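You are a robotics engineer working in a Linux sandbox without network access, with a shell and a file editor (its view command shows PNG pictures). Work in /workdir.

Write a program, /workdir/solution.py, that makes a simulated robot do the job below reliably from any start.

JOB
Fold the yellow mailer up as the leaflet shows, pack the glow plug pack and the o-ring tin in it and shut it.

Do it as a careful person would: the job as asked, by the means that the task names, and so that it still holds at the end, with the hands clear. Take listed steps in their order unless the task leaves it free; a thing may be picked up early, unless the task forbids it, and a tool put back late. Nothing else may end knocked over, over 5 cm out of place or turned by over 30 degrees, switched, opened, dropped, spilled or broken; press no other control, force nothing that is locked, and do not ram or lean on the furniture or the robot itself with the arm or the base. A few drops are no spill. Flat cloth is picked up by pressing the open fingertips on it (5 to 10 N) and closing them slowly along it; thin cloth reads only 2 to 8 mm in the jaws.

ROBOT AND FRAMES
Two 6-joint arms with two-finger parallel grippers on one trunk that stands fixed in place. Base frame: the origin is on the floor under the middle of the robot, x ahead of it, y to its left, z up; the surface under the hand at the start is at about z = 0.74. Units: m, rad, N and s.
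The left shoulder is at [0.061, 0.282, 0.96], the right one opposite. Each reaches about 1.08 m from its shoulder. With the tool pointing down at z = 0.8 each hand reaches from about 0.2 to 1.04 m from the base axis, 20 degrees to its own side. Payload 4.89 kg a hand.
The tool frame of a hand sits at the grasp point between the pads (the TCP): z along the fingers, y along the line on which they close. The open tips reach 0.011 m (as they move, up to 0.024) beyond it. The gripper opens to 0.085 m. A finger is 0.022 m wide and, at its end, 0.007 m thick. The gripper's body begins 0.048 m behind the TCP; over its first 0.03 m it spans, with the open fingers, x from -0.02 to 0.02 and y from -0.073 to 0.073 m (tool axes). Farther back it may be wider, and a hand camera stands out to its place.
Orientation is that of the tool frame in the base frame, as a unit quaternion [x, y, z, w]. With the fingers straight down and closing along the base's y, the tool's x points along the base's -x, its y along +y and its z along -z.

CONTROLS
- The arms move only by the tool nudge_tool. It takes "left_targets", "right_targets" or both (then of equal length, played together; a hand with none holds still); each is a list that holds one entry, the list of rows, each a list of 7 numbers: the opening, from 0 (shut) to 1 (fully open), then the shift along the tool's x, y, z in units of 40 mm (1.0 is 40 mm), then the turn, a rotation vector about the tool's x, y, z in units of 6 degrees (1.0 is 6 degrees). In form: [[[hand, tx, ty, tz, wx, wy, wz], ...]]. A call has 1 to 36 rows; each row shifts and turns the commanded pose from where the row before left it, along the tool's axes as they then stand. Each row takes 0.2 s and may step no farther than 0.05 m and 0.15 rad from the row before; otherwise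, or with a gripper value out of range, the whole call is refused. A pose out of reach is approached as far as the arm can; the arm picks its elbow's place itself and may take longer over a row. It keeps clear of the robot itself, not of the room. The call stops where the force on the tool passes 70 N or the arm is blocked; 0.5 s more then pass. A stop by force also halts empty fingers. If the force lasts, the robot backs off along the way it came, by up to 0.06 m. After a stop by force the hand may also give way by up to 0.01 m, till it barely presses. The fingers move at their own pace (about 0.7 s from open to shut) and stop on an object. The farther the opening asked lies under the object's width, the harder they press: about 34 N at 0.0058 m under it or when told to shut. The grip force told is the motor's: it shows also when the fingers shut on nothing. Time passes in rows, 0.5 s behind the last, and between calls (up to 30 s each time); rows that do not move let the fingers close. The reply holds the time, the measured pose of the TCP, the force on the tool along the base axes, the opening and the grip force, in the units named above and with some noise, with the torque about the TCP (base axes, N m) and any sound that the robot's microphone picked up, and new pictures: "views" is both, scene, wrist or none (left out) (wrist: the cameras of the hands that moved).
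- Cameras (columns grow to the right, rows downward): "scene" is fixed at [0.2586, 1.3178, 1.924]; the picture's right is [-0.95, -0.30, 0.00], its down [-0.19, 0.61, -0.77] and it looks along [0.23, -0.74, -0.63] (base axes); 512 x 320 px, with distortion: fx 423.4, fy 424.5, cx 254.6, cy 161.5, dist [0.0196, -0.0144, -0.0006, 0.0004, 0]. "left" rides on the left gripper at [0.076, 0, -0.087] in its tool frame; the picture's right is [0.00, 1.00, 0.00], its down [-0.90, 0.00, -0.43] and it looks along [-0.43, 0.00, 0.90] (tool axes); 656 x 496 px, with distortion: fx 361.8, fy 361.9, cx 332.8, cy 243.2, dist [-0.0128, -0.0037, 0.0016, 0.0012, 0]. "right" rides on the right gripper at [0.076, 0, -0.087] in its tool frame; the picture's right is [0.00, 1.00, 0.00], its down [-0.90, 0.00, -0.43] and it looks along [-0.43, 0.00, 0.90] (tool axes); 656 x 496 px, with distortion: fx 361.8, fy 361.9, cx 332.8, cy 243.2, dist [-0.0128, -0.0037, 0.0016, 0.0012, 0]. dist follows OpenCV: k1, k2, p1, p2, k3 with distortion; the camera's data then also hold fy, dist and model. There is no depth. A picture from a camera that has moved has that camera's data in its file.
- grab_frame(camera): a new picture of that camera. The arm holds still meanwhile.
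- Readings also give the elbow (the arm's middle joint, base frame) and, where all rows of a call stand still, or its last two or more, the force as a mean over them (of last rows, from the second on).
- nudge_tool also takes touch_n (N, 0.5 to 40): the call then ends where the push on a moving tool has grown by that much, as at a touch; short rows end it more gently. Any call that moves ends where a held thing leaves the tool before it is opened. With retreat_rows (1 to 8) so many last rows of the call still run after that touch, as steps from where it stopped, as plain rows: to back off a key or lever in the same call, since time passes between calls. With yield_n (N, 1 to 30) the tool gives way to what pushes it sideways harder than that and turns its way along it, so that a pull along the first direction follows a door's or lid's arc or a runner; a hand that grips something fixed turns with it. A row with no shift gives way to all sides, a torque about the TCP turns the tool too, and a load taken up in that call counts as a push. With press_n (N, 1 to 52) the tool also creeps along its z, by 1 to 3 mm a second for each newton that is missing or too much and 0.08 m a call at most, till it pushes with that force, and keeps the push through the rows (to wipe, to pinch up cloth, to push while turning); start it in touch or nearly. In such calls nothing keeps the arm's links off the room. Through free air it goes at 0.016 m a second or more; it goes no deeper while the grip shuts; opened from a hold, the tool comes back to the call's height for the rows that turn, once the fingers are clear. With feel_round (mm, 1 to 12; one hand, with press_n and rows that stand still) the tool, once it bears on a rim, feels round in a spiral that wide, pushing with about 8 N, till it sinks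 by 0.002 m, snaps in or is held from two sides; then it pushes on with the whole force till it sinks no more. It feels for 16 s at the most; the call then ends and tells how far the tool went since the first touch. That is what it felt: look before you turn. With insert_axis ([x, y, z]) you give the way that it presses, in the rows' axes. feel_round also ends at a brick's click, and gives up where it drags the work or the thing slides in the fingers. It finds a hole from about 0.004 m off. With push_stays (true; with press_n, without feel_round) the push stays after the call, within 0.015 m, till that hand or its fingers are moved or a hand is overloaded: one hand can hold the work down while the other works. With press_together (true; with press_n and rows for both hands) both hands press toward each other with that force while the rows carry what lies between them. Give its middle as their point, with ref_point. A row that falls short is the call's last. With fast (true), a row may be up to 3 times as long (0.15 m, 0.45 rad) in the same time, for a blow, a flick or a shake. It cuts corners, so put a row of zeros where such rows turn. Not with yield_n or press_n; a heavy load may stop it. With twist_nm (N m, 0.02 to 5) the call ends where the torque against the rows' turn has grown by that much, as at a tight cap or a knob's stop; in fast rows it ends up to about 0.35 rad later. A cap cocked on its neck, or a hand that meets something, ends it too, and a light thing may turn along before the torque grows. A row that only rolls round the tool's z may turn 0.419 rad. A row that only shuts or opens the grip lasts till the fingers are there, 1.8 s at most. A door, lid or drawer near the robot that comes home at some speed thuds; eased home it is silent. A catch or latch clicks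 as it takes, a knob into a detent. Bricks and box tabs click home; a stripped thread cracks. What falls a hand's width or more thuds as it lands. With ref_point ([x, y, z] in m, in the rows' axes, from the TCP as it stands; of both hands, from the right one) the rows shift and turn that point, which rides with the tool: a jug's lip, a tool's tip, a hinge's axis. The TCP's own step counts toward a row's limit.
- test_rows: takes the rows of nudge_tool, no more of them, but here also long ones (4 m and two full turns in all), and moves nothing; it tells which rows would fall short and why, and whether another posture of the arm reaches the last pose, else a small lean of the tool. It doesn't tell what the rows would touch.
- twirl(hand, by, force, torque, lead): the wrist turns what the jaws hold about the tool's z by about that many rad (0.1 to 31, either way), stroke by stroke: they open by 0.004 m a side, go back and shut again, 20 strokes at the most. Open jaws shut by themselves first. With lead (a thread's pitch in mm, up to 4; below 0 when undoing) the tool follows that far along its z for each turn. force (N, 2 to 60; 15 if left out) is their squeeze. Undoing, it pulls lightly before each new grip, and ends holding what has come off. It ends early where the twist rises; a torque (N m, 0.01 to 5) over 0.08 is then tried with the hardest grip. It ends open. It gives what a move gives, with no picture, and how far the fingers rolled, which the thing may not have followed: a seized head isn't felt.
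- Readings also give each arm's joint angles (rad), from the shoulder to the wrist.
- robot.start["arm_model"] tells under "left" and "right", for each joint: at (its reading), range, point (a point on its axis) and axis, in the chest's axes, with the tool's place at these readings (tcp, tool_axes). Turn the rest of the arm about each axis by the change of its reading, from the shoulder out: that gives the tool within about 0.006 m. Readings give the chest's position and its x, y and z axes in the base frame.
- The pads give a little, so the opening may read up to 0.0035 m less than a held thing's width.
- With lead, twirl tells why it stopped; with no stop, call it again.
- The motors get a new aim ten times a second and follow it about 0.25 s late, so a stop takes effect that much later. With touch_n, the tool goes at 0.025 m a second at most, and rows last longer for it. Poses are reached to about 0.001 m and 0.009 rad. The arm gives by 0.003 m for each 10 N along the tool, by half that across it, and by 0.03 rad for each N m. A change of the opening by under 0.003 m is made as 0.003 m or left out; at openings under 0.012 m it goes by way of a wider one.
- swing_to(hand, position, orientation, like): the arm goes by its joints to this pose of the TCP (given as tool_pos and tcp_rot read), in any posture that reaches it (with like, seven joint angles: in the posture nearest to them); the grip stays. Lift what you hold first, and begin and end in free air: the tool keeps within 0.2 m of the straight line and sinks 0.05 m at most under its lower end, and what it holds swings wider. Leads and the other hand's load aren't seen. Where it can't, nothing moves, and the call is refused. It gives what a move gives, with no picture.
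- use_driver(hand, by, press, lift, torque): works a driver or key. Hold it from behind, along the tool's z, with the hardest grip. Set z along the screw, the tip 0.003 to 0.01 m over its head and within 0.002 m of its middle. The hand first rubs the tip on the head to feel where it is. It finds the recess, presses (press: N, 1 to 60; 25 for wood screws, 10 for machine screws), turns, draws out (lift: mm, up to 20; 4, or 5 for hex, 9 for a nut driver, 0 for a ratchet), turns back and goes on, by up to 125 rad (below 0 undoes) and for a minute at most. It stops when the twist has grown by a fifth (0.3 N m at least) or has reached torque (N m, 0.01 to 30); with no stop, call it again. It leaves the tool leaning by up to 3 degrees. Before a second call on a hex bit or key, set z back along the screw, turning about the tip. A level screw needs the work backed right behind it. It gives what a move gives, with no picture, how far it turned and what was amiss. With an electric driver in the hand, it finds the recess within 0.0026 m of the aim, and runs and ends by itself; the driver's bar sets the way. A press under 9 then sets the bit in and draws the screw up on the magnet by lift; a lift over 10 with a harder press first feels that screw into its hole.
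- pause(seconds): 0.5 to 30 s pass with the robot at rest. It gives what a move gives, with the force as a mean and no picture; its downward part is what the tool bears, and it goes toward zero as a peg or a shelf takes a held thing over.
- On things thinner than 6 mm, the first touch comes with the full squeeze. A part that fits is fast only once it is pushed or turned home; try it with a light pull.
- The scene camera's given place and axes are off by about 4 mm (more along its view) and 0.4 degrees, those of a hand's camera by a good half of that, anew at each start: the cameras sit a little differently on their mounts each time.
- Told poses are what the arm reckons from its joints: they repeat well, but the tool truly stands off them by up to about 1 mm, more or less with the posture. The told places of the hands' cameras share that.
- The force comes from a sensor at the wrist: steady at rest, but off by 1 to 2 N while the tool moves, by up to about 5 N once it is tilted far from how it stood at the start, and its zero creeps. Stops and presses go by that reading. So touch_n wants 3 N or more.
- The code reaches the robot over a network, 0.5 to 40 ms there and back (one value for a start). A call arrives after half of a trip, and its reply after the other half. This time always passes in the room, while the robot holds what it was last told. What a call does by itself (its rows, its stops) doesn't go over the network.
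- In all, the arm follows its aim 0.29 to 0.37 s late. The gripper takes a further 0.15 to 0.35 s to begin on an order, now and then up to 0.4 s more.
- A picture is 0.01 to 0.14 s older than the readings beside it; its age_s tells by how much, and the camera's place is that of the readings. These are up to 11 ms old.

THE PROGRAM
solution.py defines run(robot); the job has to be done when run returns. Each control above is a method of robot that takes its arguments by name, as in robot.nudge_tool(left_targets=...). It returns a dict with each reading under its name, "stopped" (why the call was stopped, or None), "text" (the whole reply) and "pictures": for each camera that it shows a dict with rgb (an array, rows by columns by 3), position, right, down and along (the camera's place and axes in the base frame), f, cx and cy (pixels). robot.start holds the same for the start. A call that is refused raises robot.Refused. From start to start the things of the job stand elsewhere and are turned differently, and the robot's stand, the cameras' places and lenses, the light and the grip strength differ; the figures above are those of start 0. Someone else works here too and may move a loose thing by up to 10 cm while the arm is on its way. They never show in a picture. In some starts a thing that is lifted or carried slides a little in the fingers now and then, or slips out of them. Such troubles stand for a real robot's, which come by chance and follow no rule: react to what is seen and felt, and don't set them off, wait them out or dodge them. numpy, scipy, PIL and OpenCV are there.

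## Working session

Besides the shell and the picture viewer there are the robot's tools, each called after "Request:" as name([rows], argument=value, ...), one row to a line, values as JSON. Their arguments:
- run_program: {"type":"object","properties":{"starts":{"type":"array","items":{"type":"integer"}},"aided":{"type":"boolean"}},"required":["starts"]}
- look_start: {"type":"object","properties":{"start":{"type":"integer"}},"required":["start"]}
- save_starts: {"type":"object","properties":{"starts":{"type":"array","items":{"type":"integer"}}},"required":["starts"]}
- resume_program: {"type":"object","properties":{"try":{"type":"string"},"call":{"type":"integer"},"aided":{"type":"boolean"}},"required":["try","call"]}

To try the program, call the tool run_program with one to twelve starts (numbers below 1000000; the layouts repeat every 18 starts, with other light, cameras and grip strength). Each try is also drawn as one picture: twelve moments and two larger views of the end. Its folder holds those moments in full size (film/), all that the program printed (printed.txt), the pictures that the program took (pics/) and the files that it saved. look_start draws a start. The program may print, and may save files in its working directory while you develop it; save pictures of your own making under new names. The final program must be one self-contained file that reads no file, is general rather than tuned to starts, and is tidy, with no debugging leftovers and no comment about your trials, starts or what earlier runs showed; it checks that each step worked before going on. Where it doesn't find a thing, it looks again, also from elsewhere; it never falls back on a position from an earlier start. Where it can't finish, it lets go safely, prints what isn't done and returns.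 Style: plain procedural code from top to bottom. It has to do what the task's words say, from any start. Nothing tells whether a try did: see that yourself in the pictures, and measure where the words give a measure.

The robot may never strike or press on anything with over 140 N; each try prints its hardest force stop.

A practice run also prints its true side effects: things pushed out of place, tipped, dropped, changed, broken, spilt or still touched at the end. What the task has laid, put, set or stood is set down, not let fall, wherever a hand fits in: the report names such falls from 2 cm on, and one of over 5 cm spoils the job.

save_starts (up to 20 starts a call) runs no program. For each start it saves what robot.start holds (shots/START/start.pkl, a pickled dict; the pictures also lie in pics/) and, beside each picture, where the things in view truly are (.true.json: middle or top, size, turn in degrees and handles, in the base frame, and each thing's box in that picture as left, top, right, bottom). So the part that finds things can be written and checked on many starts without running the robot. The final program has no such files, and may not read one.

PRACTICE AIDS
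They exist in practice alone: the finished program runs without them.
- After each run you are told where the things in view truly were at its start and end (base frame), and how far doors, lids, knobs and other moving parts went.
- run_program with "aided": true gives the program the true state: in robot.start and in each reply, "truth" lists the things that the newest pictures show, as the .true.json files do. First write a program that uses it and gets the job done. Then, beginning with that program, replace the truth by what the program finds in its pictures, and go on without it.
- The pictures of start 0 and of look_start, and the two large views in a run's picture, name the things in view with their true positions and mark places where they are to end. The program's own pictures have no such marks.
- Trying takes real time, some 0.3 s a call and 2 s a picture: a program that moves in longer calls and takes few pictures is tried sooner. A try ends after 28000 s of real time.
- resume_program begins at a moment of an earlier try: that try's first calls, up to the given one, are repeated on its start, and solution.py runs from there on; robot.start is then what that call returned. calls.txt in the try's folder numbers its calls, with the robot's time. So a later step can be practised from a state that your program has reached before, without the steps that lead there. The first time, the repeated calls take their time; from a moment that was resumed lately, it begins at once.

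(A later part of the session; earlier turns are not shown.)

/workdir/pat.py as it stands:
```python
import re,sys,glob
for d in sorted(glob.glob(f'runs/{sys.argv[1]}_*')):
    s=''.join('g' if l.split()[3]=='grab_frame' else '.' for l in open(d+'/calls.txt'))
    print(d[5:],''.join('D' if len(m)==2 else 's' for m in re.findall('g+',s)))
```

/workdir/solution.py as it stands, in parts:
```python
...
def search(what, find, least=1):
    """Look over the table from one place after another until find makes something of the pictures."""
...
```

Request:
run_program(starts=[135,136,137,139,140,141,142,143,146,150,156,900001], aided=false)

```text
start 135: the program ran to its end; ended at 665 s after 327 calls; force stops 0; side effects: none; picture: runs/069_start135/film.png
truly, at the start (base frame, m): yellow mailer middle [0.696, -0.153, 0.741], turned -13.0 degrees; glow plug pack middle [0.553, 0.292, 0.748], turned 155.0 degrees; yellow mailer inside top [0.697, -0.149, 0.743], turned -13.0 degrees; o-ring tin middle [0.779, -0.377, 0.748], turned 47.0 degrees; yellow mailer left front ear middle [0.579, -0.208, 0.741], turned to -0.0 degrees (shut 90.0, open 0.0); yellow mailer front wall middle [0.678, -0.231, 0.741], turned to 0.0 degrees (shut 90.0, open 0.0); yellow mailer left wall top middle [0.554, -0.12, 0.741], turned to -0.0 degrees (shut 90.0, open 0.0); yellow mailer left outer wall middle [0.586, -0.128, 0.741], turned to -0.0 degrees (shut 90.0, open 0.0); yellow mailer left inner wall middle [0.523, -0.113, 0.741], turned to -0.0 degrees (shut 90.0, open 0.0); yellow mailer left lid wing middle [0.641, 0.025, 0.741], turned to 0.0 degrees (shut 90.0, open 0.0); yellow mailer right front ear middle [0.778, -0.253, 0.741], turned to -0.0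 degrees (shut 90.0, open 0.0); yellow mailer left back ear middle [0.614, -0.052, 0.741], turned to 0.0 degrees (shut 90.0, open 0.0); yellow mailer tuck flap middle [0.748, 0.078, 0.741], turned to -0.0 degrees (shut 90.0, open 0.0); yellow mailer lid middle [0.732, 0.004, 0.741], turned to -0.0 degrees (shut 90.0, open 0.0); yellow mailer back wall middle [0.714, -0.074, 0.741], turned to -0.0 degrees (shut 90.0, open 0.0); yellow mailer right outer wall middle [0.806, -0.178, 0.741], turned to -0.0 degrees (shut 90.0, open 0.0)
truly, at the end (base frame, m): yellow mailer right wall top middle [0.562, -0.079, 0.8], turned to 94.8 degrees (shut 90.0, open 0.0); yellow mailer left wall top middle [0.561, 0.082, 0.8], turned to 92.7 degrees (shut 90.0, open 0.0); yellow mailer right outer wall middle [0.562, -0.082, 0.771], turned to 89.6 degrees (shut 90.0, open 0.0); yellow mailer right lid wing middle [0.563, -0.071, 0.777], turned to 89.0 degrees (shut 90.0, open 0.0); yellow mailer left outer wall middle [0.561, 0.085, 0.771], turned to 89.5 degrees (shut 90.0, open 0.0); yellow mailer left lid wing middle [0.563, 0.074, 0.777], turned to 89.0 degrees (shut 90.0, open 0.0); yellow mailer right inner wall middle [0.562, -0.075, 0.771], turned to 84.5 degrees (shut 90.0, open 0.0); yellow mailer left inner wall middle [0.561, 0.078, 0.772], turned to 86.6 degrees (shut 90.0, open 0.0); yellow mailer lid middle [0.562, 0.002, 0.798], turned to 91.5 degrees (shut 90.0, open 0.0); yellow mailer front wall middle [0.51, 0.001, 0.771], turned to 89.4 degrees (shut 90.0, open 0.0); yellow mailer tuck flap middle [0.513, 0.001, 0.77], turned to 88.1 degrees (shut 90.0, open 0.0); yellow mailer back wall middle [0.613, 0.002, 0.771], turned to 91.1 degrees (shut 90.0, open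 0.0)
truly, parts that move: yellow mailer left front ear turns from 90 (shut) to 0 (open) degrees: -0 at the start, -7.9 to 144.3 on the way, 89.4 at the end; yellow mailer front wall turns from 90 (shut) to 0 (open) degrees: 0 at the start, -2.5 to 138.6 on the way, 89.4 at the end; yellow mailer left wall top turns from 90 (shut) to 0 (open) degrees: -0 at the start, -0 to 94.4 on the way, 92.7 at the end; yellow mailer left outer wall turns from 90 (shut) to 0 (open) degrees: -0 at the start, -0 to 90.4 on the way, 89.5 at the end; yellow mailer left inner wall turns from 90 (shut) to 0 (open) degrees: -0 at the start, -0 to 108.4 on the way, 86.6 at the end; yellow mailer left lid wing turns from 90 (shut) to 0 (open) degrees: 0 at the start, 0 to 146.8 on the way, 89 at the end; yellow mailer right front ear turns from 90 (shut) to 0 (open) degrees: -0 at the start, -7.9 to 147.7 on the way, 89.4 at the end; yellow mailer left back ear turns from 90 (shut) to 0 (open) degrees: 0 at the start, -2 to 146.9 on the way, 89.5 at the end
The mailer is folded, packed and shut.

start 136: the program ran to its end; ended at 667 s after 334 calls; force stops 0; side effects: none; picture: runs/069_start136/film.png
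truly, at the start (base frame, m): yellow mailer middle [0.808, -0.043, 0.741], turned -175.0 degrees; glow plug pack middle [0.744, 0.255, 0.748], turned -31.0 degrees; yellow mailer inside top [0.809, -0.047, 0.743], turned -175.0 degrees; o-ring tin middle [0.823, -0.404, 0.748], turned -94.0 degrees; yellow mailer right lid wing middle [0.73, -0.211, 0.741], turned to 0.0 degrees (shut 90.0, open 0.0); yellow mailer tuck flap middle [0.83, -0.278, 0.741], turned to -0.0 degrees (shut 90.0, open 0.0); yellow mailer right back ear middle [0.714, -0.132, 0.741], turned to 0.0 degrees (shut 90.0, open 0.0); yellow mailer lid middle [0.823, -0.203, 0.741], turned to -0.0 degrees (shut 90.0, open 0.0); yellow mailer right inner wall middle [0.631, -0.059, 0.741], turned to -0.0 degrees (shut 90.0, open 0.0); yellow mailer back wall middle [0.816, -0.124, 0.741], turned to -0.0 degrees (shut 90.0, open 0.0); yellow mailer right wall top middle [0.663, -0.056, 0.741], turned to -0.0 degrees (shut 90.0, open 0.0); yellow mailer right outer wall middle [0.696, -0.053, 0.741], turned to -0.0 degrees (shut 90.0, open 0.0); yellow mailer right front ear middle [0.699, 0.027, 0.741], turned to -0.0 degrees (shut 90.0, open 0.0); yellow mailer left lid wing middle [0.916, -0.194, 0.741], turned to 0.0 degrees (shut 90.0, open 0.0); yellow mailer front wall middle [0.801, 0.037, 0.741], turned to 0.0 degrees (shut 90.0, open 0.0); yellow mailer left back ear middle [0.918, -0.113, 0.741], turned to 0.0 degrees (shut 90.0, open 0.0)
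truly, at the end (base frame, m): yellow mailer left wall top middle [0.668, 0.088, 0.8], turned to 92.9 degrees (shut 90.0, open 0.0); yellow mailer right wall top middle [0.668, -0.073, 0.8], turned to 94.2 degrees (shut 90.0, open 0.0); yellow mailer right outer wall middle [0.668, -0.076, 0.771], turned to 89.6 degrees (shut 90.0, open 0.0); yellow mailer right lid wing middle [0.669, -0.065, 0.777], turned to 88.9 degrees (shut 90.0, open 0.0); yellow mailer left outer wall middle [0.668, 0.091, 0.771], turned to 89.5 degrees (shut 90.0, open 0.0); yellow mailer left lid wing middle [0.669, 0.08, 0.777], turned to 88.9 degrees (shut 90.0, open 0.0); yellow mailer right inner wall middle [0.668, -0.069, 0.771], turned to 85.0 degrees (shut 90.0, open 0.0); yellow mailer left inner wall middle [0.668, 0.084, 0.771], turned to 86.4 degrees (shut 90.0, open 0.0); yellow mailer lid middle [0.669, 0.007, 0.799], turned to 90.8 degrees (shut 90.0, open 0.0); yellow mailer tuck flap middle [0.62, 0.007, 0.771], turned to 88.8 degrees (shut 90.0, open 0.0); yellow mailer front wall middle [0.617, 0.007, 0.771], turned to 89.3 degrees (shut 90.0, open 0.0); yellow mailer back wall middle [0.719, 0.007, 0.771], turned to 91.1 degrees (shut 90.0, open 0.0)
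truly, parts that move: yellow mailer right lid wing turns from 90 (shut) to 0 (open) degrees: 0 at the start, 0 to 147.4 on the way, 88.9 at the end; yellow mailer tuck flap turns from 90 (shut) to 0 (open) degrees: -0 at the start, -0.1 to 115.1 on the way, 88.8 at the end; yellow mailer right back ear turns from 90 (shut) to 0 (open) degrees: 0 at the start, -2.2 to 145.4 on the way, 89.5 at the end; yellow mailer lid turns from 90 (shut) to 0 (open) degrees: -0 at the start, -6.8 to 90.8 on the way, 90.8 at the end; yellow mailer right inner wall turns from 90 (shut) to 0 (open) degrees: -0 at the start, -0 to 107.4 on the way, 85 at the end; yellow mailer back wall turns from 90 (shut) to 0 (open) degrees: -0 at the start, -0.2 to 135.5 on the way, 91.1 at the end; yellow mailer right wall top turns from 90 (shut) to 0 (open) degrees: -0 at the start, -0 to 99 on the way, 94.2 at the end; yellow mailer right outer wall turns from 90 (shut) to 0 (open) degrees: -0 at the start, -0 to 90.4 on the way, 89.6 at the end
The mailer is folded, packed and shut.

start 137: the program ran to its end; ended at 648 s after 333 calls; force stops 0; side effects: none; picture: runs/069_start137/film.png
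truly, at the start (base frame, m): yellow mailer middle [0.614, 0.056, 0.741], turned -108.0 degrees; glow plug pack middle [0.672, 0.321, 0.748], turned 4.0 degrees; yellow mailer inside top [0.618, 0.055, 0.743], turned -108.0 degrees; o-ring tin middle [0.578, -0.255, 0.748], turned 176.0 degrees; yellow mailer left front ear middle [0.569, 0.178, 0.741], turned to -0.0 degrees (shut 90.0, open 0.0); yellow mailer left inner wall middle [0.668, 0.226, 0.741], turned to -0.0 degrees (shut 90.0, open 0.0); yellow mailer left wall top middle [0.658, 0.196, 0.741], turned to -0.0 degrees (shut 90.0, open 0.0); yellow mailer left outer wall middle [0.648, 0.164, 0.741], turned to -0.0 degrees (shut 90.0, open 0.0); yellow mailer front wall middle [0.537, 0.081, 0.741], turned to 0.0 degrees (shut 90.0, open 0.0); yellow mailer left back ear middle [0.721, 0.13, 0.741], turned to 0.0 degrees (shut 90.0, open 0.0); yellow mailer right inner wall middle [0.56, -0.113, 0.741], turned to -0.0 degrees (shut 90.0, open 0.0); yellow mailer right wall top middle [0.57, -0.083, 0.741], turned to -0.0 degrees (shut 90.0, open 0.0); yellow mailer right back ear middle [0.659, -0.065, 0.741], turned to 0.0 degrees (shut 90.0, open 0.0); yellow mailer right outer wall middle [0.58, -0.051, 0.741], turned to -0.0 degrees (shut 90.0, open 0.0); yellow mailer back wall middle [0.692, 0.032, 0.741], turned to -0.0 degrees (shut 90.0, open 0.0); yellow mailer right lid wing middle [0.739, -0.081, 0.741], turned to 0.0 degrees (shut 90.0, open 0.0)
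truly, at the end (base frame, m): yellow mailer right wall top middle [0.615, -0.071, 0.8], turned to 94.8 degrees (shut 90.0, open 0.0); yellow mailer left wall top middle [0.614, 0.089, 0.8], turned to 93.4 degrees (shut 90.0, open 0.0); yellow mailer right outer wall middle [0.615, -0.074, 0.771], turned to 89.6 degrees (shut 90.0, open 0.0); yellow mailer right lid wing middle [0.616, -0.063, 0.777], turned to 88.9 degrees (shut 90.0, open 0.0); yellow mailer left outer wall middle [0.614, 0.093, 0.771], turned to 89.5 degrees (shut 90.0, open 0.0); yellow mailer left lid wing middle [0.615, 0.082, 0.777], turned to 88.9 degrees (shut 90.0, open 0.0); yellow mailer right inner wall middle [0.615, -0.067, 0.771], turned to 84.5 degrees (shut 90.0, open 0.0); yellow mailer left inner wall middle [0.614, 0.086, 0.771], turned to 85.9 degrees (shut 90.0, open 0.0); yellow mailer lid middle [0.615, 0.009, 0.799], turned to 91.0 degrees (shut 90.0, open 0.0); yellow mailer front wall middle [0.563, 0.009, 0.771], turned to 89.4 degrees (shut 90.0, open 0.0); yellow mailer tuck flap middle [0.566, 0.009, 0.771], turned to 88.5 degrees (shut 90.0, open 0.0); yellow mailer back wall middle [0.665, 0.01, 0.771], turned to 91.0 degrees (shut 90.0, open 0.0)
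truly, parts that move: yellow mailer left front ear turns from 90 (shut) to 0 (open) degrees: -0 at the start, -5.6 to 145.1 on the way, 89.4 at the end; yellow mailer left inner wall turns from 90 (shut) to 0 (open) degrees: -0 at the start, -0 to 109.3 on the way, 85.9 at the end; yellow mailer left wall top turns from 90 (shut) to 0 (open) degrees: -0 at the start, -0 to 94.7 on the way, 93.4 at the end; yellow mailer left outer wall turns from 90 (shut) to 0 (open) degrees: -0 at the start, -0 to 90.4 on the way, 89.5 at the end; yellow mailer front wall turns from 90 (shut) to 0 (open) degrees: 0 at the start, -2.6 to 137.5 on the way, 89.4 at the end; yellow mailer left back ear turns from 90 (shut) to 0 (open) degrees: 0 at the start, -0.7 to 146.6 on the way, 89.5 at the end; yellow mailer right inner wall turns from 90 (shut) to 0 (open) degrees: -0 at the start, -0 to 108.1 on the way, 84.5 at the end; yellow mailer right wall top turns from 90 (shut) to 0 (open) degrees: -0 at the start, -0 to 99 on the way, 94.8 at the end
The mailer is folded, packed and shut.

start 139: the program ran to its end; ended at 718 s after 350 calls; force stops 0; side effects: none; picture: runs/069_start139/film.png
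truly, at the start (base frame, m): yellow mailer middle [0.689, 0.016, 0.741], turned 78.0 degrees; glow plug pack middle [0.737, 0.244, 0.748], turned 162.0 degrees; yellow mailer inside top [0.685, 0.017, 0.743], turned 78.0 degrees; o-ring tin middle [0.652, -0.337, 0.748], turned 94.0 degrees; yellow mailer right inner wall middle [0.724, 0.19, 0.741], turned to -0.0 degrees (shut 90.0, open 0.0); yellow mailer right wall top middle [0.718, 0.159, 0.741], turned to -0.0 degrees (shut 90.0, open 0.0); yellow mailer right outer wall middle [0.711, 0.127, 0.741], turned to -0.0 degrees (shut 90.0, open 0.0); yellow mailer right back ear middle [0.631, 0.132, 0.741], turned to 0.0 degrees (shut 90.0, open 0.0); yellow mailer left inner wall middle [0.653, -0.158, 0.741], turned to -0.0 degrees (shut 90.0, open 0.0); yellow mailer left wall top middle [0.66, -0.127, 0.741], turned to -0.0 degrees (shut 90.0, open 0.0); yellow mailer right lid wing middle [0.55, 0.14, 0.741], turned to 0.0 degrees (shut 90.0, open 0.0); yellow mailer right front ear middle [0.787, 0.1, 0.741], turned to -0.0 degrees (shut 90.0, open 0.0); yellow mailer left outer wall middle [0.666, -0.095, 0.741], turned to -0.0 degrees (shut 90.0, open 0.0); yellow mailer left back ear middle [0.59, -0.068, 0.741], turned to 0.0 degrees (shut 90.0, open 0.0); yellow mailer left front ear middle [0.746, -0.1, 0.741], turned to -0.0 degrees (shut 90.0, open 0.0); yellow mailer left lid wing middle [0.513, -0.043, 0.741], turned to 0.0 degrees (shut 90.0, open 0.0)
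truly, at the end (base frame, m): yellow mailer left wall top middle [0.555, 0.083, 0.8], turned to 93.5 degrees (shut 90.0, open 0.0); yellow mailer right wall top middle [0.565, -0.077, 0.8], turned to 94.0 degrees (shut 90.0, open 0.0); yellow mailer left outer wall middle [0.555, 0.086, 0.771], turned to 89.5 degrees (shut 90.0, open 0.0); yellow mailer right outer wall middle [0.565, -0.081, 0.771], turned to 89.5 degrees (shut 90.0, open 0.0); yellow mailer left lid wing middle [0.557, 0.075, 0.777], turned to 88.9 degrees (shut 90.0, open 0.0); yellow mailer right lid wing middle [0.565, -0.069, 0.777], turned to 88.9 degrees (shut 90.0, open 0.0); yellow mailer left inner wall middle [0.555, 0.079, 0.771], turned to 85.8 degrees (shut 90.0, open 0.0); yellow mailer right inner wall middle [0.564, -0.073, 0.771], turned to 85.3 degrees (shut 90.0, open 0.0); yellow mailer lid middle [0.56, 0.003, 0.798], turned to 91.4 degrees (shut 90.0, open 0.0); yellow mailer front wall middle [0.508, 0.0, 0.771], turned to 89.4 degrees (shut 90.0, open 0.0); yellow mailer tuck flap middle [0.511, 0.0, 0.77], turned to 88.2 degrees (shut 90.0, open 0.0); yellow mailer back wall middle [0.611, 0.006, 0.771], turned to 91.0 degrees (shut 90.0, open 0.0)
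truly, parts that move: yellow mailer right inner wall turns from 90 (shut) to 0 (open) degrees: -0 at the start, -0 to 106.6 on the way, 85.3 at the end; yellow mailer right wall top turns from 90 (shut) to 0 (open) degrees: -0 at the start, -0 to 98.9 on the way, 94 at the end; yellow mailer right outer wall turns from 90 (shut) to 0 (open) degrees: -0 at the start, -0 to 90.4 on the way, 89.5 at the end; yellow mailer right back ear turns from 90 (shut) to 0 (open) degrees: 0 at the start, -5 to 143.8 on the way, 89.5 at the end; yellow mailer left inner wall turns from 90 (shut) to 0 (open) degrees: -0 at the start, -0 to 108.9 on the way, 85.8 at the end; yellow mailer left wall top turns from 90 (shut) to 0 (open) degrees: -0 at the start, -0 to 94.9 on the way, 93.5 at the end; yellow mailer right lid wing turns from 90 (shut) to 0 (open) degrees: 0 at the start, 0 to 149.7 on the way, 88.9 at the end; yellow mailer right front ear turns from 90 (shut) to 0 (open) degrees: -0 at the start, -5.4 to 144.6 on the way, 89.4 at the end
The mailer is folded, packed and shut.

start 140: the program ran to its end; ended at 706 s after 365 calls; force stops 0; side effects: none; picture: runs/069_start140/film.png
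truly, at the start (base frame, m): yellow mailer middle [0.748, 0.013, 0.741], turned 119.0 degrees; glow plug pack middle [0.623, 0.302, 0.748], turned -10.0 degrees; yellow mailer inside top [0.745, 0.011, 0.743], turned 119.0 degrees; o-ring tin middle [0.782, -0.321, 0.748], turned -117.0 degrees; yellow mailer left lid wing middle [0.654, -0.148, 0.741], turned to 0.0 degrees (shut 90.0, open 0.0); yellow mailer tuck flap middle [0.542, -0.103, 0.741], turned to -0.0 degrees (shut 90.0, open 0.0); yellow mailer lid middle [0.608, -0.066, 0.741], turned to -0.0 degrees (shut 90.0, open 0.0); yellow mailer left back ear middle [0.729, -0.116, 0.741], turned to 0.0 degrees (shut 90.0, open 0.0); yellow mailer right inner wall middle [0.661, 0.167, 0.741], turned to -0.0 degrees (shut 90.0, open 0.0); yellow mailer back wall middle [0.677, -0.027, 0.741], turned to -0.0 degrees (shut 90.0, open 0.0); yellow mailer right wall top middle [0.676, 0.14, 0.741], turned to -0.0 degrees (shut 90.0, open 0.0); yellow mailer right front ear middle [0.767, 0.141, 0.741], turned to -0.0 degrees (shut 90.0, open 0.0); yellow mailer right lid wing middle [0.562, 0.015, 0.741], turned to 0.0 degrees (shut 90.0, open 0.0); yellow mailer left outer wall middle [0.804, -0.086, 0.741], turned to -0.0 degrees (shut 90.0, open 0.0); yellow mailer left wall top middle [0.82, -0.114, 0.741], turned to -0.0 degrees (shut 90.0, open 0.0); yellow mailer right outer wall middle [0.693, 0.111, 0.741], turned to -0.0 degrees (shut 90.0, open 0.0)
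truly, at the end (base frame, m): yellow mailer right wall top middle [0.615, -0.076, 0.8], turned to 93.5 degrees (shut 90.0, open 0.0); yellow mailer left wall top middle [0.607, 0.084, 0.8], turned to 93.1 degrees (shut 90.0, open 0.0); yellow mailer right outer wall middle [0.615, -0.08, 0.771], turned to 89.5 degrees (shut 90.0, open 0.0); yellow mailer left outer wall middle [0.607, 0.087, 0.771], turned to 89.5 degrees (shut 90.0, open 0.0); yellow mailer right lid wing middle [0.616, -0.069, 0.777], turned to 89.0 degrees (shut 90.0, open 0.0); yellow mailer left lid wing middle [0.609, 0.076, 0.777], turned to 89.0 degrees (shut 90.0, open 0.0); yellow mailer right inner wall middle [0.615, -0.073, 0.771], turned to 85.8 degrees (shut 90.0, open 0.0); yellow mailer left inner wall middle [0.607, 0.08, 0.771], turned to 86.2 degrees (shut 90.0, open 0.0); yellow mailer lid middle [0.612, 0.004, 0.798], turned to 91.5 degrees (shut 90.0, open 0.0); yellow mailer front wall middle [0.559, 0.001, 0.771], turned to 89.4 degrees (shut 90.0, open 0.0); yellow mailer tuck flap middle [0.562, 0.001, 0.77], turned to 88.0 degrees (shut 90.0, open 0.0); yellow mailer back wall middle [0.662, 0.006, 0.771], turned to 91.1 degrees (shut 90.0, open 0.0)
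truly, parts that move: yellow mailer left lid wing turns from 90 (shut) to 0 (open) degrees: 0 at the start, 0 to 148.6 on the way, 89 at the end; yellow mailer tuck flap turns from 90 (shut) to 0 (open) degrees: -0 at the start, -0 to 116.8 on the way, 88 at the end; yellow mailer lid turns from 90 (shut) to 0 (open) degrees: -0 at the start, -4.4 to 91.5 on the way, 91.5 at the end; yellow mailer left back ear turns from 90 (shut) to 0 (open) degrees: 0 at the start, -1.4 to 147.7 on the way, 89.5 at the end; yellow mailer right inner wall turns from 90 (shut) to 0 (open) degrees: -0 at the start, -0 to 101.1 on the way, 85.8 at the end; yellow mailer back wall turns from 90 (shut) to 0 (open) degrees: -0 at the start, -0.1 to 135 on the way, 91.1 at the end; yellow mailer right wall top turns from 90 (shut) to 0 (open) degrees: -0 at the start, -0 to 98.9 on the way, 93.5 at the end; yellow mailer right front ear turns from 90 (shut) to 0 (open) degrees: -0 at the start, -8.2 to 146.1 on the way, 89.4 at the end
The mailer is folded, packed and shut.

start 141: the program ran to its end; ended at 714 s after 364 calls; force stops 0; side effects: none; picture: runs/069_start141/film.png
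truly, at the start (base frame, m): yellow mailer middle [0.759, 0.137, 0.741], turned 86.0 degrees; glow plug pack middle [0.665, 0.439, 0.748], turned 56.0 degrees; yellow mailer inside top [0.755, 0.137, 0.743], turned 86.0 degrees; o-ring tin middle [0.697, -0.168, 0.748], turned 117.0 degrees; yellow mailer left lid wing middle [0.593, 0.055, 0.741], turned to 0.0 degrees (shut 90.0, open 0.0); yellow mailer right inner wall middle [0.772, 0.314, 0.741], turned to -0.0 degrees (shut 90.0, open 0.0); yellow mailer right lid wing middle [0.606, 0.241, 0.741], turned to 0.0 degrees (shut 90.0, open 0.0); yellow mailer left back ear middle [0.673, 0.04, 0.741], turned to 0.0 degrees (shut 90.0, open 0.0); yellow mailer right back ear middle [0.687, 0.245, 0.741], turned to 0.0 degrees (shut 90.0, open 0.0); yellow mailer right wall top middle [0.77, 0.282, 0.741], turned to -0.0 degrees (shut 90.0, open 0.0); yellow mailer left inner wall middle [0.747, -0.041, 0.741], turned to -0.0 degrees (shut 90.0, open 0.0); yellow mailer left wall top middle [0.749, -0.009, 0.741], turned to -0.0 degrees (shut 90.0, open 0.0); yellow mailer right outer wall middle [0.767, 0.249, 0.741], turned to -0.0 degrees (shut 90.0, open 0.0); yellow mailer left outer wall middle [0.751, 0.024, 0.741], turned to -0.0 degrees (shut 90.0, open 0.0); yellow mailer lid middle [0.599, 0.148, 0.741], turned to -0.0 degrees (shut 90.0, open 0.0); yellow mailer tuck flap middle [0.524, 0.153, 0.741], turned to -0.0 degrees (shut 90.0, open 0.0)
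truly, at the end (base frame, m): yellow mailer left wall top middle [0.556, 0.083, 0.8], turned to 93.3 degrees (shut 90.0, open 0.0); yellow mailer right wall top middle [0.562, -0.077, 0.8], turned to 93.6 degrees (shut 90.0, open 0.0); yellow mailer left outer wall middle [0.556, 0.086, 0.771], turned to 89.5 degrees (shut 90.0, open 0.0); yellow mailer right outer wall middle [0.562, -0.081, 0.771], turned to 89.5 degrees (shut 90.0, open 0.0); yellow mailer left lid wing middle [0.557, 0.075, 0.777], turned to 89.0 degrees (shut 90.0, open 0.0); yellow mailer right lid wing middle [0.563, -0.069, 0.777], turned to 89.0 degrees (shut 90.0, open 0.0); yellow mailer left inner wall middle [0.556, 0.079, 0.771], turned to 86.0 degrees (shut 90.0, open 0.0); yellow mailer right inner wall middle [0.562, -0.073, 0.771], turned to 85.7 degrees (shut 90.0, open 0.0); yellow mailer lid middle [0.559, 0.003, 0.798], turned to 91.5 degrees (shut 90.0, open 0.0); yellow mailer front wall middle [0.507, 0.001, 0.771], turned to 89.3 degrees (shut 90.0, open 0.0); yellow mailer tuck flap middle [0.51, 0.001, 0.77], turned to 88.1 degrees (shut 90.0, open 0.0); yellow mailer back wall middle [0.61, 0.005, 0.771], turned to 91.2 degrees (shut 90.0, open 0.0)
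truly, parts that move: yellow mailer left lid wing turns from 90 (shut) to 0 (open) degrees: 0 at the start, 0 to 147.2 on the way, 89 at the end; yellow mailer right inner wall turns from 90 (shut) to 0 (open) degrees: -0 at the start, -0 to 109.3 on the way, 85.7 at the end; yellow mailer right lid wing turns from 90 (shut) to 0 (open) degrees: 0 at the start, 0 to 150.8 on the way, 89 at the end; yellow mailer left back ear turns from 90 (shut) to 0 (open) degrees: 0 at the start, -2.3 to 146.5 on the way, 89.5 at the end; yellow mailer right back ear turns from 90 (shut) to 0 (open) degrees: 0 at the start, -2.3 to 147.8 on the way, 89.4 at the end; yellow mailer right wall top turns from 90 (shut) to 0 (open) degrees: -0 at the start, -0 to 98.9 on the way, 93.6 at the end; yellow mailer left inner wall turns from 90 (shut) to 0 (open) degrees: -0 at the start, -0 to 109.2 on the way, 86 at the end; yellow mailer left wall top turns from 90 (shut) to 0 (open) degrees: -0 at the start, -0 to 94.7 on the way, 93.3 at the end
The mailer is folded, packed and shut.

start 142: the program ran to its end; ended at 735 s after 367 calls; force stops 0; side effects: none; picture: runs/069_start142/film.png
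truly, at the start (base frame, m): yellow mailer middle [0.612, 0.0, 0.741], turned -89.0 degrees; glow plug pack middle [0.701, 0.25, 0.748], turned -83.0 degrees; yellow mailer inside top [0.616, 0.0, 0.743], turned -89.0 degrees; o-ring tin middle [0.539, -0.286, 0.748], turned -61.0 degrees; yellow mailer right inner wall middle [0.616, -0.178, 0.741], turned to -0.0 degrees (shut 90.0, open 0.0); yellow mailer right wall top middle [0.616, -0.146, 0.741], turned to -0.0 degrees (shut 90.0, open 0.0); yellow mailer right outer wall middle [0.615, -0.113, 0.741], turned to -0.0 degrees (shut 90.0, open 0.0); yellow mailer right back ear middle [0.694, -0.101, 0.741], turned to 0.0 degrees (shut 90.0, open 0.0); yellow mailer right front ear middle [0.535, -0.104, 0.741], turned to -0.0 degrees (shut 90.0, open 0.0); yellow mailer left inner wall middle [0.608, 0.178, 0.741], turned to -0.0 degrees (shut 90.0, open 0.0); yellow mailer right lid wing middle [0.775, -0.09, 0.741], turned to 0.0 degrees (shut 90.0, open 0.0); yellow mailer left front ear middle [0.531, 0.101, 0.741], turned to -0.0 degrees (shut 90.0, open 0.0); yellow mailer left wall top middle [0.609, 0.146, 0.741], turned to -0.0 degrees (shut 90.0, open 0.0); yellow mailer left outer wall middle [0.61, 0.113, 0.741], turned to -0.0 degrees (shut 90.0, open 0.0); yellow mailer left back ear middle [0.69, 0.104, 0.741], turned to 0.0 degrees (shut 90.0, open 0.0); yellow mailer back wall middle [0.694, 0.002, 0.741], turned to -0.0 degrees (shut 90.0, open 0.0)
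truly, at the end (base frame, m): yellow mailer left wall top middle [0.561, 0.084, 0.8], turned to 93.5 degrees (shut 90.0, open 0.0); yellow mailer right wall top middle [0.562, -0.076, 0.8], turned to 94.0 degrees (shut 90.0, open 0.0); yellow mailer left outer wall middle [0.561, 0.088, 0.771], turned to 89.5 degrees (shut 90.0, open 0.0); yellow mailer left lid wing middle [0.563, 0.077, 0.777], turned to 88.9 degrees (shut 90.0, open 0.0); yellow mailer right outer wall middle [0.562, -0.079, 0.771], turned to 89.5 degrees (shut 90.0, open 0.0); yellow mailer right lid wing middle [0.563, -0.068, 0.777], turned to 88.9 degrees (shut 90.0, open 0.0); yellow mailer left inner wall middle [0.561, 0.081, 0.771], turned to 85.8 degrees (shut 90.0, open 0.0); yellow mailer right inner wall middle [0.562, -0.072, 0.771], turned to 85.3 degrees (shut 90.0, open 0.0); yellow mailer lid middle [0.562, 0.004, 0.798], turned to 91.5 degrees (shut 90.0, open 0.0); yellow mailer front wall middle [0.51, 0.004, 0.771], turned to 89.4 degrees (shut 90.0, open 0.0); yellow mailer tuck flap middle [0.513, 0.004, 0.77], turned to 88.1 degrees (shut 90.0, open 0.0); yellow mailer back wall middle [0.613, 0.004, 0.771], turned to 91.0 degrees (shut 90.0, open 0.0)
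truly, parts that move: yellow mailer right inner wall turns from 90 (shut) to 0 (open) degrees: -0 at the start, -0 to 108.6 on the way, 85.3 at the end; yellow mailer right wall top turns from 90 (shut) to 0 (open) degrees: -0 at the start, -0 to 99.1 on the way, 94 at the end; yellow mailer right outer wall turns from 90 (shut) to 0 (open) degrees: -0 at the start, -0 to 90.4 on the way, 89.5 at the end; yellow mailer right back ear turns from 90 (shut) to 0 (open) degrees: 0 at the start, -3.3 to 144.6 on the way, 89.5 at the end; yellow mailer right front ear turns from 90 (shut) to 0 (open) degrees: -0 at the start, -14.2 to 146.7 on the way, 89.4 at the end; yellow mailer left inner wall turns from 90 (shut) to 0 (open) degrees: -0 at the start, -0 to 107.1 on the way, 85.8 at the end; yellow mailer right lid wing turns from 90 (shut) to 0 (open) degrees: 0 at the start, 0 to 146.3 on the way, 88.9 at the end; yellow mailer left front ear turns from 90 (shut) to 0 (open) degrees: -0 at the start, -14.2 to 147.2 on the way, 89.4 at the end
The mailer is folded, packed and shut.

start 143: the program ran to its end; ended at 728 s after 357 calls; force stops 0; side effects: none; picture: runs/069_start143/film.png
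truly, at the start (base frame, m): yellow mailer middle [0.659, -0.109, 0.741], turned 70.0 degrees; glow plug pack middle [0.712, 0.124, 0.748], turned -15.0 degrees; yellow mailer inside top [0.656, -0.108, 0.743], turned 70.0 degrees; o-ring tin middle [0.657, -0.434, 0.748], turned 169.0 degrees; yellow mailer right inner wall middle [0.721, 0.058, 0.741], turned to -0.0 degrees (shut 90.0, open 0.0); yellow mailer right wall top middle [0.71, 0.028, 0.741], turned to -0.0 degrees (shut 90.0, open 0.0); yellow mailer right back ear middle [0.62, 0.015, 0.741], turned to 0.0 degrees (shut 90.0, open 0.0); yellow mailer right outer wall middle [0.699, -0.003, 0.741], turned to -0.0 degrees (shut 90.0, open 0.0); yellow mailer right lid wing middle [0.541, 0.035, 0.741], turned to 0.0 degrees (shut 90.0, open 0.0); yellow mailer right front ear middle [0.77, -0.041, 0.741], turned to -0.0 degrees (shut 90.0, open 0.0); yellow mailer back wall middle [0.583, -0.081, 0.741], turned to -0.0 degrees (shut 90.0, open 0.0); yellow mailer lid middle [0.509, -0.053, 0.741], turned to -0.0 degrees (shut 90.0, open 0.0); yellow mailer left inner wall middle [0.598, -0.276, 0.741], turned to -0.0 degrees (shut 90.0, open 0.0); yellow mailer left wall top middle [0.609, -0.246, 0.741], turned to -0.0 degrees (shut 90.0, open 0.0); yellow mailer tuck flap middle [0.438, -0.027, 0.741], turned to -0.0 degrees (shut 90.0, open 0.0); yellow mailer front wall middle [0.735, -0.137, 0.741], turned to 0.0 degrees (shut 90.0, open 0.0)
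truly, at the end (base frame, m): yellow mailer right wall top middle [0.57, -0.075, 0.8], turned to 94.8 degrees (shut 90.0, open 0.0); yellow mailer left wall top middle [0.562, 0.085, 0.8], turned to 93.3 degrees (shut 90.0, open 0.0); yellow mailer right outer wall middle [0.57, -0.078, 0.771], turned to 89.6 degrees (shut 90.0, open 0.0); yellow mailer right lid wing middle [0.57, -0.067, 0.777], turned to 88.9 degrees (shut 90.0, open 0.0); yellow mailer left outer wall middle [0.562, 0.089, 0.771], turned to 89.5 degrees (shut 90.0, open 0.0); yellow mailer left lid wing middle [0.563, 0.078, 0.777], turned to 88.9 degrees (shut 90.0, open 0.0); yellow mailer right inner wall middle [0.569, -0.071, 0.771], turned to 84.5 degrees (shut 90.0, open 0.0); yellow mailer left inner wall middle [0.562, 0.082, 0.771], turned to 86.0 degrees (shut 90.0, open 0.0); yellow mailer lid middle [0.566, 0.005, 0.799], turned to 91.1 degrees (shut 90.0, open 0.0); yellow mailer front wall middle [0.514, 0.003, 0.771], turned to 89.4 degrees (shut 90.0, open 0.0); yellow mailer tuck flap middle [0.517, 0.003, 0.771], turned to 88.5 degrees (shut 90.0, open 0.0); yellow mailer back wall middle [0.617, 0.008, 0.771], turned to 91.0 degrees (shut 90.0, open 0.0)
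truly, parts that move: yellow mailer right inner wall turns from 90 (shut) to 0 (open) degrees: -0 at the start, -0 to 107.7 on the way, 84.5 at the end; yellow mailer right wall top turns from 90 (shut) to 0 (open) degrees: -0 at the start, -0 to 99.1 on the way, 94.8 at the end; yellow mailer right back ear turns from 90 (shut) to 0 (open) degrees: 0 at the start, -2.7 to 143.8 on the way, 89.5 at the end; yellow mailer right outer wall turns from 90 (shut) to 0 (open) degrees: -0 at the start, -0 to 90.4 on the way, 89.6 at the end; yellow mailer right lid wing turns from 90 (shut) to 0 (open) degrees: 0 at the start, 0 to 148.8 on the way, 88.9 at the end; yellow mailer right front ear turns from 90 (shut) to 0 (open) degrees: -0 at the start, -13.7 to 146.4 on the way, 89.4 at the end; yellow mailer back wall turns from 90 (shut) to 0 (open) degrees: -0 at the start, -0.1 to 135.8 on the way, 91 at the end; yellow mailer lid turns from 90 (shut) to 0 (open) degrees: -0 at the start, -6 to 91.1 on the way, 91.1 at the end
The mailer is folded, packed and shut.

start 146: the program ran to its end; ended at 10 s after 12 calls; force stops 0; side effects: none; picture: runs/069_start146/film.png
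truly, at the start (base frame, m): yellow mailer middle [0.774, -0.042, 0.741], turned -28.0 degrees; glow plug pack middle [0.842, 0.278, 0.748], turned 177.0 degrees; yellow mailer inside top [0.776, -0.039, 0.743], turned -28.0 degrees; o-ring tin middle [0.583, -0.308, 0.748], turned -119.0 degrees; yellow mailer left lid wing middle [0.766, 0.143, 0.741], turned to 0.0 degrees (shut 90.0, open 0.0); yellow mailer left back ear middle [0.72, 0.076, 0.741], turned to 0.0 degrees (shut 90.0, open 0.0); yellow mailer left inner wall middle [0.617, 0.041, 0.741], turned to -0.0 degrees (shut 90.0, open 0.0); yellow mailer left wall top middle [0.645, 0.026, 0.741], turned to -0.0 degrees (shut 90.0, open 0.0); yellow mailer left front ear middle [0.646, -0.065, 0.741], turned to -0.0 degrees (shut 90.0, open 0.0); yellow mailer left outer wall middle [0.674, 0.01, 0.741], turned to -0.0 degrees (shut 90.0, open 0.0); yellow mailer lid middle [0.849, 0.1, 0.741], turned to -0.0 degrees (shut 90.0, open 0.0); yellow mailer tuck flap middle [0.884, 0.167, 0.741], turned to -0.0 degrees (shut 90.0, open 0.0); yellow mailer back wall middle [0.812, 0.03, 0.741], turned to -0.0 degrees (shut 90.0, open 0.0); yellow mailer front wall middle [0.736, -0.114, 0.741], turned to 0.0 degrees (shut 90.0, open 0.0); yellow mailer right lid wing middle [0.932, 0.056, 0.741], turned to 0.0 degrees (shut 90.0, open 0.0); yellow mailer right front ear middle [0.828, -0.16, 0.741], turned to -0.0 degrees (shut 90.0, open 0.0)
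truly, at the end (base frame, m): yellow mailer middle [0.774, -0.042, 0.741], turned -28.0 degrees; glow plug pack middle [0.842, 0.278, 0.748], turned 177.0 degrees; yellow mailer inside top [0.776, -0.039, 0.743], turned -28.0 degrees; o-ring tin middle [0.583, -0.308, 0.748], turned -119.0 degrees
truly, parts that move: yellow mailer left lid wing turns from 90 (shut) to 0 (open) degrees: 0 at the start, 0 to 0 on the way, 0 at the end; yellow mailer left back ear turns from 90 (shut) to 0 (open) degrees: 0 at the start, 0 to 0 on the way, 0 at the end; yellow mailer left inner wall turns from 90 (shut) to 0 (open) degrees: -0 at the start, -0 to -0 on the way, -0 at the end; yellow mailer left wall top turns from 90 (shut) to 0 (open) degrees: -0 at the start, -0 to -0 on the way, -0 at the end; yellow mailer left front ear turns from 90 (shut) to 0 (open) degrees: -0 at the start, -0 to -0 on the way, -0 at the end; yellow mailer left outer wall turns from 90 (shut) to 0 (open) degrees: -0 at the start, -0 to -0 on the way, -0 at the end; yellow mailer lid turns from 90 (shut) to 0 (open) degrees: -0 at the start, -0 to -0 on the way, -0 at the end; yellow mailer tuck flap turns from 90 (shut) to 0 (open) degrees: -0 at the start, -0 to -0 on the way, -0 at the end
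Stopped: the edge of the table was not found. Not done: folding the mailer up, packing the glow plug pack, packing the o-ring tin, shutting the mailer.

start 150: the program ran to its end; ended at 649 s after 310 calls; force stops 0; side effects: none; picture: runs/069_start150/film.png
truly, at the start (base frame, m): yellow mailer middle [0.767, -0.021, 0.741], turned 172.0 degrees; glow plug pack middle [0.697, 0.412, 0.748], turned -169.0 degrees; yellow mailer inside top [0.766, -0.025, 0.743], turned 172.0 degrees; o-ring tin middle [0.779, -0.341, 0.748], turned 34.0 degrees; yellow mailer right front ear middle [0.676, 0.072, 0.741], turned to -0.0 degrees (shut 90.0, open 0.0); yellow mailer right inner wall middle [0.591, 0.004, 0.741], turned to -0.0 degrees (shut 90.0, open 0.0); yellow mailer front wall middle [0.778, 0.059, 0.741], turned to 0.0 degrees (shut 90.0, open 0.0); yellow mailer right wall top middle [0.622, -0.001, 0.741], turned to -0.0 degrees (shut 90.0, open 0.0); yellow mailer right outer wall middle [0.655, -0.005, 0.741], turned to -0.0 degrees (shut 90.0, open 0.0)
truly, at the end (base frame, m): yellow mailer right wall top middle [0.612, -0.077, 0.8], turned to 94.8 degrees (shut 90.0, open 0.0); yellow mailer left wall top middle [0.606, 0.084, 0.8], turned to 93.4 degrees (shut 90.0, open 0.0); yellow mailer right outer wall middle [0.612, -0.08, 0.771], turned to 89.6 degrees (shut 90.0, open 0.0); yellow mailer right lid wing middle [0.612, -0.069, 0.777], turned to 89.4 degrees (shut 90.0, open 0.0); yellow mailer left outer wall middle [0.606, 0.087, 0.771], turned to 89.5 degrees (shut 90.0, open 0.0); yellow mailer left lid wing middle [0.608, 0.076, 0.777], turned to 88.9 degrees (shut 90.0, open 0.0); yellow mailer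 right inner wall middle [0.611, -0.073, 0.771], turned to 84.5 degrees (shut 90.0, open 0.0); yellow mailer left inner wall middle [0.606, 0.08, 0.771], turned to 85.9 degrees (shut 90.0, open 0.0); yellow mailer lid middle [0.609, 0.003, 0.798], turned to 91.2 degrees (shut 90.0, open 0.0); yellow mailer front wall middle [0.557, 0.002, 0.771], turned to 89.3 degrees (shut 90.0, open 0.0); yellow mailer tuck flap middle [0.56, 0.002, 0.77], turned to 88.3 degrees (shut 90.0, open 0.0); yellow mailer back wall middle [0.66, 0.005, 0.771], turned to 91.1 degrees (shut 90.0, open 0.0)
truly, parts that move: yellow mailer right front ear turns from 90 (shut) to 0 (open) degrees: -0 at the start, -7.3 to 146.8 on the way, 89.4 at the end; yellow mailer right inner wall turns from 90 (shut) to 0 (open) degrees: -0 at the start, -0 to 105.8 on the way, 84.5 at the end; yellow mailer front wall turns from 90 (shut) to 0 (open) degrees: 0 at the start, -2.5 to 138.3 on the way, 89.3 at the end; yellow mailer right wall top turns from 90 (shut) to 0 (open) degrees: -0 at the start, -0 to 99.1 on the way, 94.8 at the end; yellow mailer right outer wall turns from 90 (shut) to 0 (open) degrees: -0 at the start, -0 to 90.4 on the way, 89.6 at the end; yellow mailer right lid wing turns from 90 (shut) to 0 (open) degrees: 0 at the start, 0 to 152.7 on the way, 89.4 at the end; yellow mailer left lid wing turns from 90 (shut) to 0 (open) degrees: 0 at the start, 0 to 146.7 on the way, 88.9 at the end; yellow mailer left back ear turns from 90 (shut) to 0 (open) degrees: 0 at the start, -0.4 to 148.4 on the way, 89.5 at the end
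The mailer is folded, packed and shut.

start 156: the program ran to its end; ended at 679 s after 329 calls; force stops 0; side effects: none; picture: runs/069_start156/film.png
truly, at the start (base frame, m): yellow mailer middle [0.615, 0.136, 0.741], turned -170.0 degrees; glow plug pack middle [0.583, 0.387, 0.748], turned -159.0 degrees; yellow mailer inside top [0.616, 0.132, 0.743], turned -170.0 degrees; o-ring tin middle [0.73, -0.175, 0.748], turned -130.0 degrees; yellow mailer right front ear middle [0.5, 0.196, 0.741], turned to -0.0 degrees (shut 90.0, open 0.0); yellow mailer front wall middle [0.6, 0.215, 0.741], turned to 0.0 degrees (shut 90.0, open 0.0); yellow mailer tuck flap middle [0.657, -0.096, 0.741], turned to -0.0 degrees (shut 90.0, open 0.0); yellow mailer right outer wall middle [0.504, 0.116, 0.741], turned to -0.0 degrees (shut 90.0, open 0.0); yellow mailer right wall top middle [0.471, 0.11, 0.741], turned to -0.0 degrees (shut 90.0, open 0.0); yellow mailer left front ear middle [0.701, 0.233, 0.741], turned to -0.0 degrees (shut 90.0, open 0.0); yellow mailer lid middle [0.644, -0.022, 0.741], turned to -0.0 degrees (shut 90.0, open 0.0); yellow mailer right inner wall middle [0.44, 0.104, 0.741], turned to -0.0 degrees (shut 90.0, open 0.0); yellow mailer right lid wing middle [0.552, -0.039, 0.741], turned to 0.0 degrees (shut 90.0, open 0.0); yellow mailer left lid wing middle [0.736, -0.005, 0.741], turned to 0.0 degrees (shut 90.0, open 0.0); yellow mailer left outer wall middle [0.726, 0.156, 0.741], turned to -0.0 degrees (shut 90.0, open 0.0); yellow mailer back wall middle [0.629, 0.056, 0.741], turned to -0.0 degrees (shut 90.0, open 0.0)
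truly, at the end (base frame, m): yellow mailer left wall top middle [0.563, 0.082, 0.8], turned to 93.2 degrees (shut 90.0, open 0.0); yellow mailer right wall top middle [0.562, -0.078, 0.8], turned to 93.6 degrees (shut 90.0, open 0.0); yellow mailer left outer wall middle [0.563, 0.086, 0.771], turned to 89.5 degrees (shut 90.0, open 0.0); yellow mailer left lid wing middle [0.564, 0.075, 0.777], turned to 88.9 degrees (shut 90.0, open 0.0); yellow mailer right lid wing middle [0.563, -0.07, 0.777], turned to 88.9 degrees (shut 90.0, open 0.0); yellow mailer right outer wall middle [0.562, -0.081, 0.771], turned to 89.5 degrees (shut 90.0, open 0.0); yellow mailer left inner wall middle [0.563, 0.079, 0.771], turned to 86.1 degrees (shut 90.0, open 0.0); yellow mailer right inner wall middle [0.562, -0.074, 0.771], turned to 85.7 degrees (shut 90.0, open 0.0); yellow mailer lid middle [0.563, 0.002, 0.799], turned to 90.7 degrees (shut 90.0, open 0.0); yellow mailer tuck flap middle [0.514, 0.002, 0.771], turned to 88.9 degrees (shut 90.0, open 0.0); yellow mailer front wall middle [0.511, 0.002, 0.771], turned to 89.3 degrees (shut 90.0, open 0.0); yellow mailer back wall middle [0.614, 0.002, 0.771], turned to 91.0 degrees (shut 90.0, open 0.0)
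truly, parts that move: yellow mailer right front ear turns from 90 (shut) to 0 (open) degrees: -0 at the start, -8.5 to 146.1 on the way, 89.4 at the end; yellow mailer front wall turns from 90 (shut) to 0 (open) degrees: 0 at the start, -2.6 to 138.9 on the way, 89.3 at the end; yellow mailer tuck flap turns from 90 (shut) to 0 (open) degrees: -0 at the start, -0 to 118.2 on the way, 88.9 at the end; yellow mailer right outer wall turns from 90 (shut) to 0 (open) degrees: -0 at the start, -0 to 90.3 on the way, 89.5 at the end; yellow mailer right wall top turns from 90 (shut) to 0 (open) degrees: -0 at the start, -0 to 97.7 on the way, 93.6 at the end; yellow mailer left front ear turns from 90 (shut) to 0 (open) degrees: -0 at the start, -8.5 to 144.8 on the way, 89.4 at the end; yellow mailer lid turns from 90 (shut) to 0 (open) degrees: -0 at the start, -4.9 to 90.7 on the way, 90.7 at the end; yellow mailer right inner wall turns from 90 (shut) to 0 (open) degrees: -0 at the start, -0 to 107.7 on the way, 85.7 at the end
The mailer is folded, packed and shut.

start 900001: the program ran to its end; ended at 694 s after 348 calls; force stops 0; side effects: none; picture: runs/069_start900001/film.png
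truly, at the start (base frame, m): yellow mailer middle [0.625, 0.003, 0.741], turned -66.0 degrees; glow plug pack middle [0.643, 0.298, 0.748], turned -25.0 degrees; yellow mailer inside top [0.629, 0.005, 0.743], turned -66.0 degrees; o-ring tin middle [0.738, -0.268, 0.748], turned 80.0 degrees; yellow mailer left inner wall middle [0.552, 0.165, 0.741], turned to -0.0 degrees (shut 90.0, open 0.0); yellow mailer left wall top middle [0.565, 0.136, 0.741], turned to -0.0 degrees (shut 90.0, open 0.0); yellow mailer left outer wall middle [0.578, 0.106, 0.741], turned to -0.0 degrees (shut 90.0, open 0.0); yellow mailer left back ear middle [0.655, 0.129, 0.741], turned to 0.0 degrees (shut 90.0, open 0.0); yellow mailer left front ear middle [0.51, 0.064, 0.741], turned to -0.0 degrees (shut 90.0, open 0.0); yellow mailer right front ear middle [0.595, -0.123, 0.741], turned to -0.0 degrees (shut 90.0, open 0.0); yellow mailer right inner wall middle [0.698, -0.159, 0.741], turned to -0.0 degrees (shut 90.0, open 0.0); yellow mailer left lid wing middle [0.733, 0.155, 0.741], turned to 0.0 degrees (shut 90.0, open 0.0); yellow mailer right wall top middle [0.685, -0.13, 0.741], turned to -0.0 degrees (shut 90.0, open 0.0); yellow mailer right outer wall middle [0.672, -0.1, 0.741], turned to -0.0 degrees (shut 90.0, open 0.0); yellow mailer back wall middle [0.699, 0.037, 0.741], turned to -0.0 degrees (shut 90.0, open 0.0); yellow mailer front wall middle [0.552, -0.03, 0.741], turned to 0.0 degrees (shut 90.0, open 0.0)
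truly, at the end (base frame, m): yellow mailer right wall top middle [0.57, -0.079, 0.8], turned to 93.4 degrees (shut 90.0, open 0.0); yellow mailer left wall top middle [0.555, 0.081, 0.8], turned to 93.1 degrees (shut 90.0, open 0.0); yellow mailer right outer wall middle [0.57, -0.082, 0.771], turned to 89.5 degrees (shut 90.0, open 0.0); yellow mailer left outer wall middle [0.554, 0.084, 0.771], turned to 89.5 degrees (shut 90.0, open 0.0); yellow mailer right lid wing middle [0.57, -0.071, 0.777], turned to 89.0 degrees (shut 90.0, open 0.0); yellow mailer left lid wing middle [0.557, 0.073, 0.777], turned to 89.0 degrees (shut 90.0, open 0.0); yellow mailer right inner wall middle [0.569, -0.075, 0.771], turned to 85.9 degrees (shut 90.0, open 0.0); yellow mailer left inner wall middle [0.555, 0.077, 0.771], turned to 86.2 degrees (shut 90.0, open 0.0); yellow mailer lid middle [0.563, 0.001, 0.798], turned to 91.5 degrees (shut 90.0, open 0.0); yellow mailer front wall middle [0.511, -0.004, 0.771], turned to 89.4 degrees (shut 90.0, open 0.0); yellow mailer tuck flap middle [0.514, -0.003, 0.77], turned to 88.0 degrees (shut 90.0, open 0.0); yellow mailer back wall middle [0.613, 0.006, 0.771], turned to 91.1 degrees (shut 90.0, open 0.0)
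truly, parts that move: yellow mailer left inner wall turns from 90 (shut) to 0 (open) degrees: -0 at the start, -0 to 104.4 on the way, 86.2 at the end; yellow mailer left wall top turns from 90 (shut) to 0 (open) degrees: -0 at the start, -0 to 94.8 on the way, 93.1 at the end; yellow mailer left outer wall turns from 90 (shut) to 0 (open) degrees: -0 at the start, -0 to 90.4 on the way, 89.5 at the end; yellow mailer left back ear turns from 90 (shut) to 0 (open) degrees: 0 at the start, -2.7 to 147.8 on the way, 89.5 at the end; yellow mailer left front ear turns from 90 (shut) to 0 (open) degrees: -0 at the start, -4.6 to 146.4 on the way, 89.4 at the end; yellow mailer right front ear turns from 90 (shut) to 0 (open) degrees: -0 at the start, -4.6 to 145.4 on the way, 89.4 at the end; yellow mailer right inner wall turns from 90 (shut) to 0 (open) degrees: -0 at the start, -0 to 109.8 on the way, 85.9 at the end; yellow mailer left lid wing turns from 90 (shut) to 0 (open) degrees: 0 at the start, 0 to 149.7 on the way, 89 at the end
The mailer is folded, packed and shut.
```

```bash
cd /workdir && python pat.py 069; cmp solution.py final_v4.py && python - <<'E'
import glob,re
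from PIL import Image,ImageDraw
im=Image.new('RGB',(1200,510))
for i,d in enumerate(sorted(glob.glob('runs/069_*'))):
    P=sorted(glob.glob(d+'/pics/*.png')); N=[int(re.search(r'(\d+)_\w+\.png',p.split('/')[-1])[1]) for p in P]
    p=[p for p,n in zip(P,N) if n-1 not in N and n+1 not in N][-1]
    t=Image.open(p).crop((140,50,530,270)).resize((300,170)); ImageDraw.Draw(t).text((4,4),d.split('start')[1],fill='white')
    im.paste(t,((i%4)*300,(i//4)*170))
im.save('tmp/m.png')
E
```

```text
069_start135 DDDDDDDssDDDDDDDDDDDDDDssDsssDsDDDD
069_start136 DDDDDDDssDDDDDDDDDDDDDDssDsssDsDDDD
069_start137 DDDDDDDssssDDDDDDDDDDDDDssDsssDsDDDD
069_start139 DDDDDDDssDDDDDDDDDDDDDDDDssDsssDsDDDD
069_start140 DDDDDDDssssssDDDDDDDDDDDDDDDDssDsssDsDDDD
069_start141 DDDDDDDssDDDDDDDDDDDDDDDDssssDsssDsDDDD
069_start142 DDDDDDDssssDDDDDDDDDDDDDssDsssDssDssDsDDDD
069_start143 DDDDDDDssssDDDDDDDDDDDDDDDDssDsssDsDDDD
069_start146 DDDD
069_start150 DDDDDDDDDDDDDDDDDDDssDsssDsDDDD
069_start156 DDDDDDDssDDDDDDDDDDDDDDssDsssDsDDDD
069_start900001 DDDDDDDssssDDDDDDDDDDDDDssDsssDsDDDD
```

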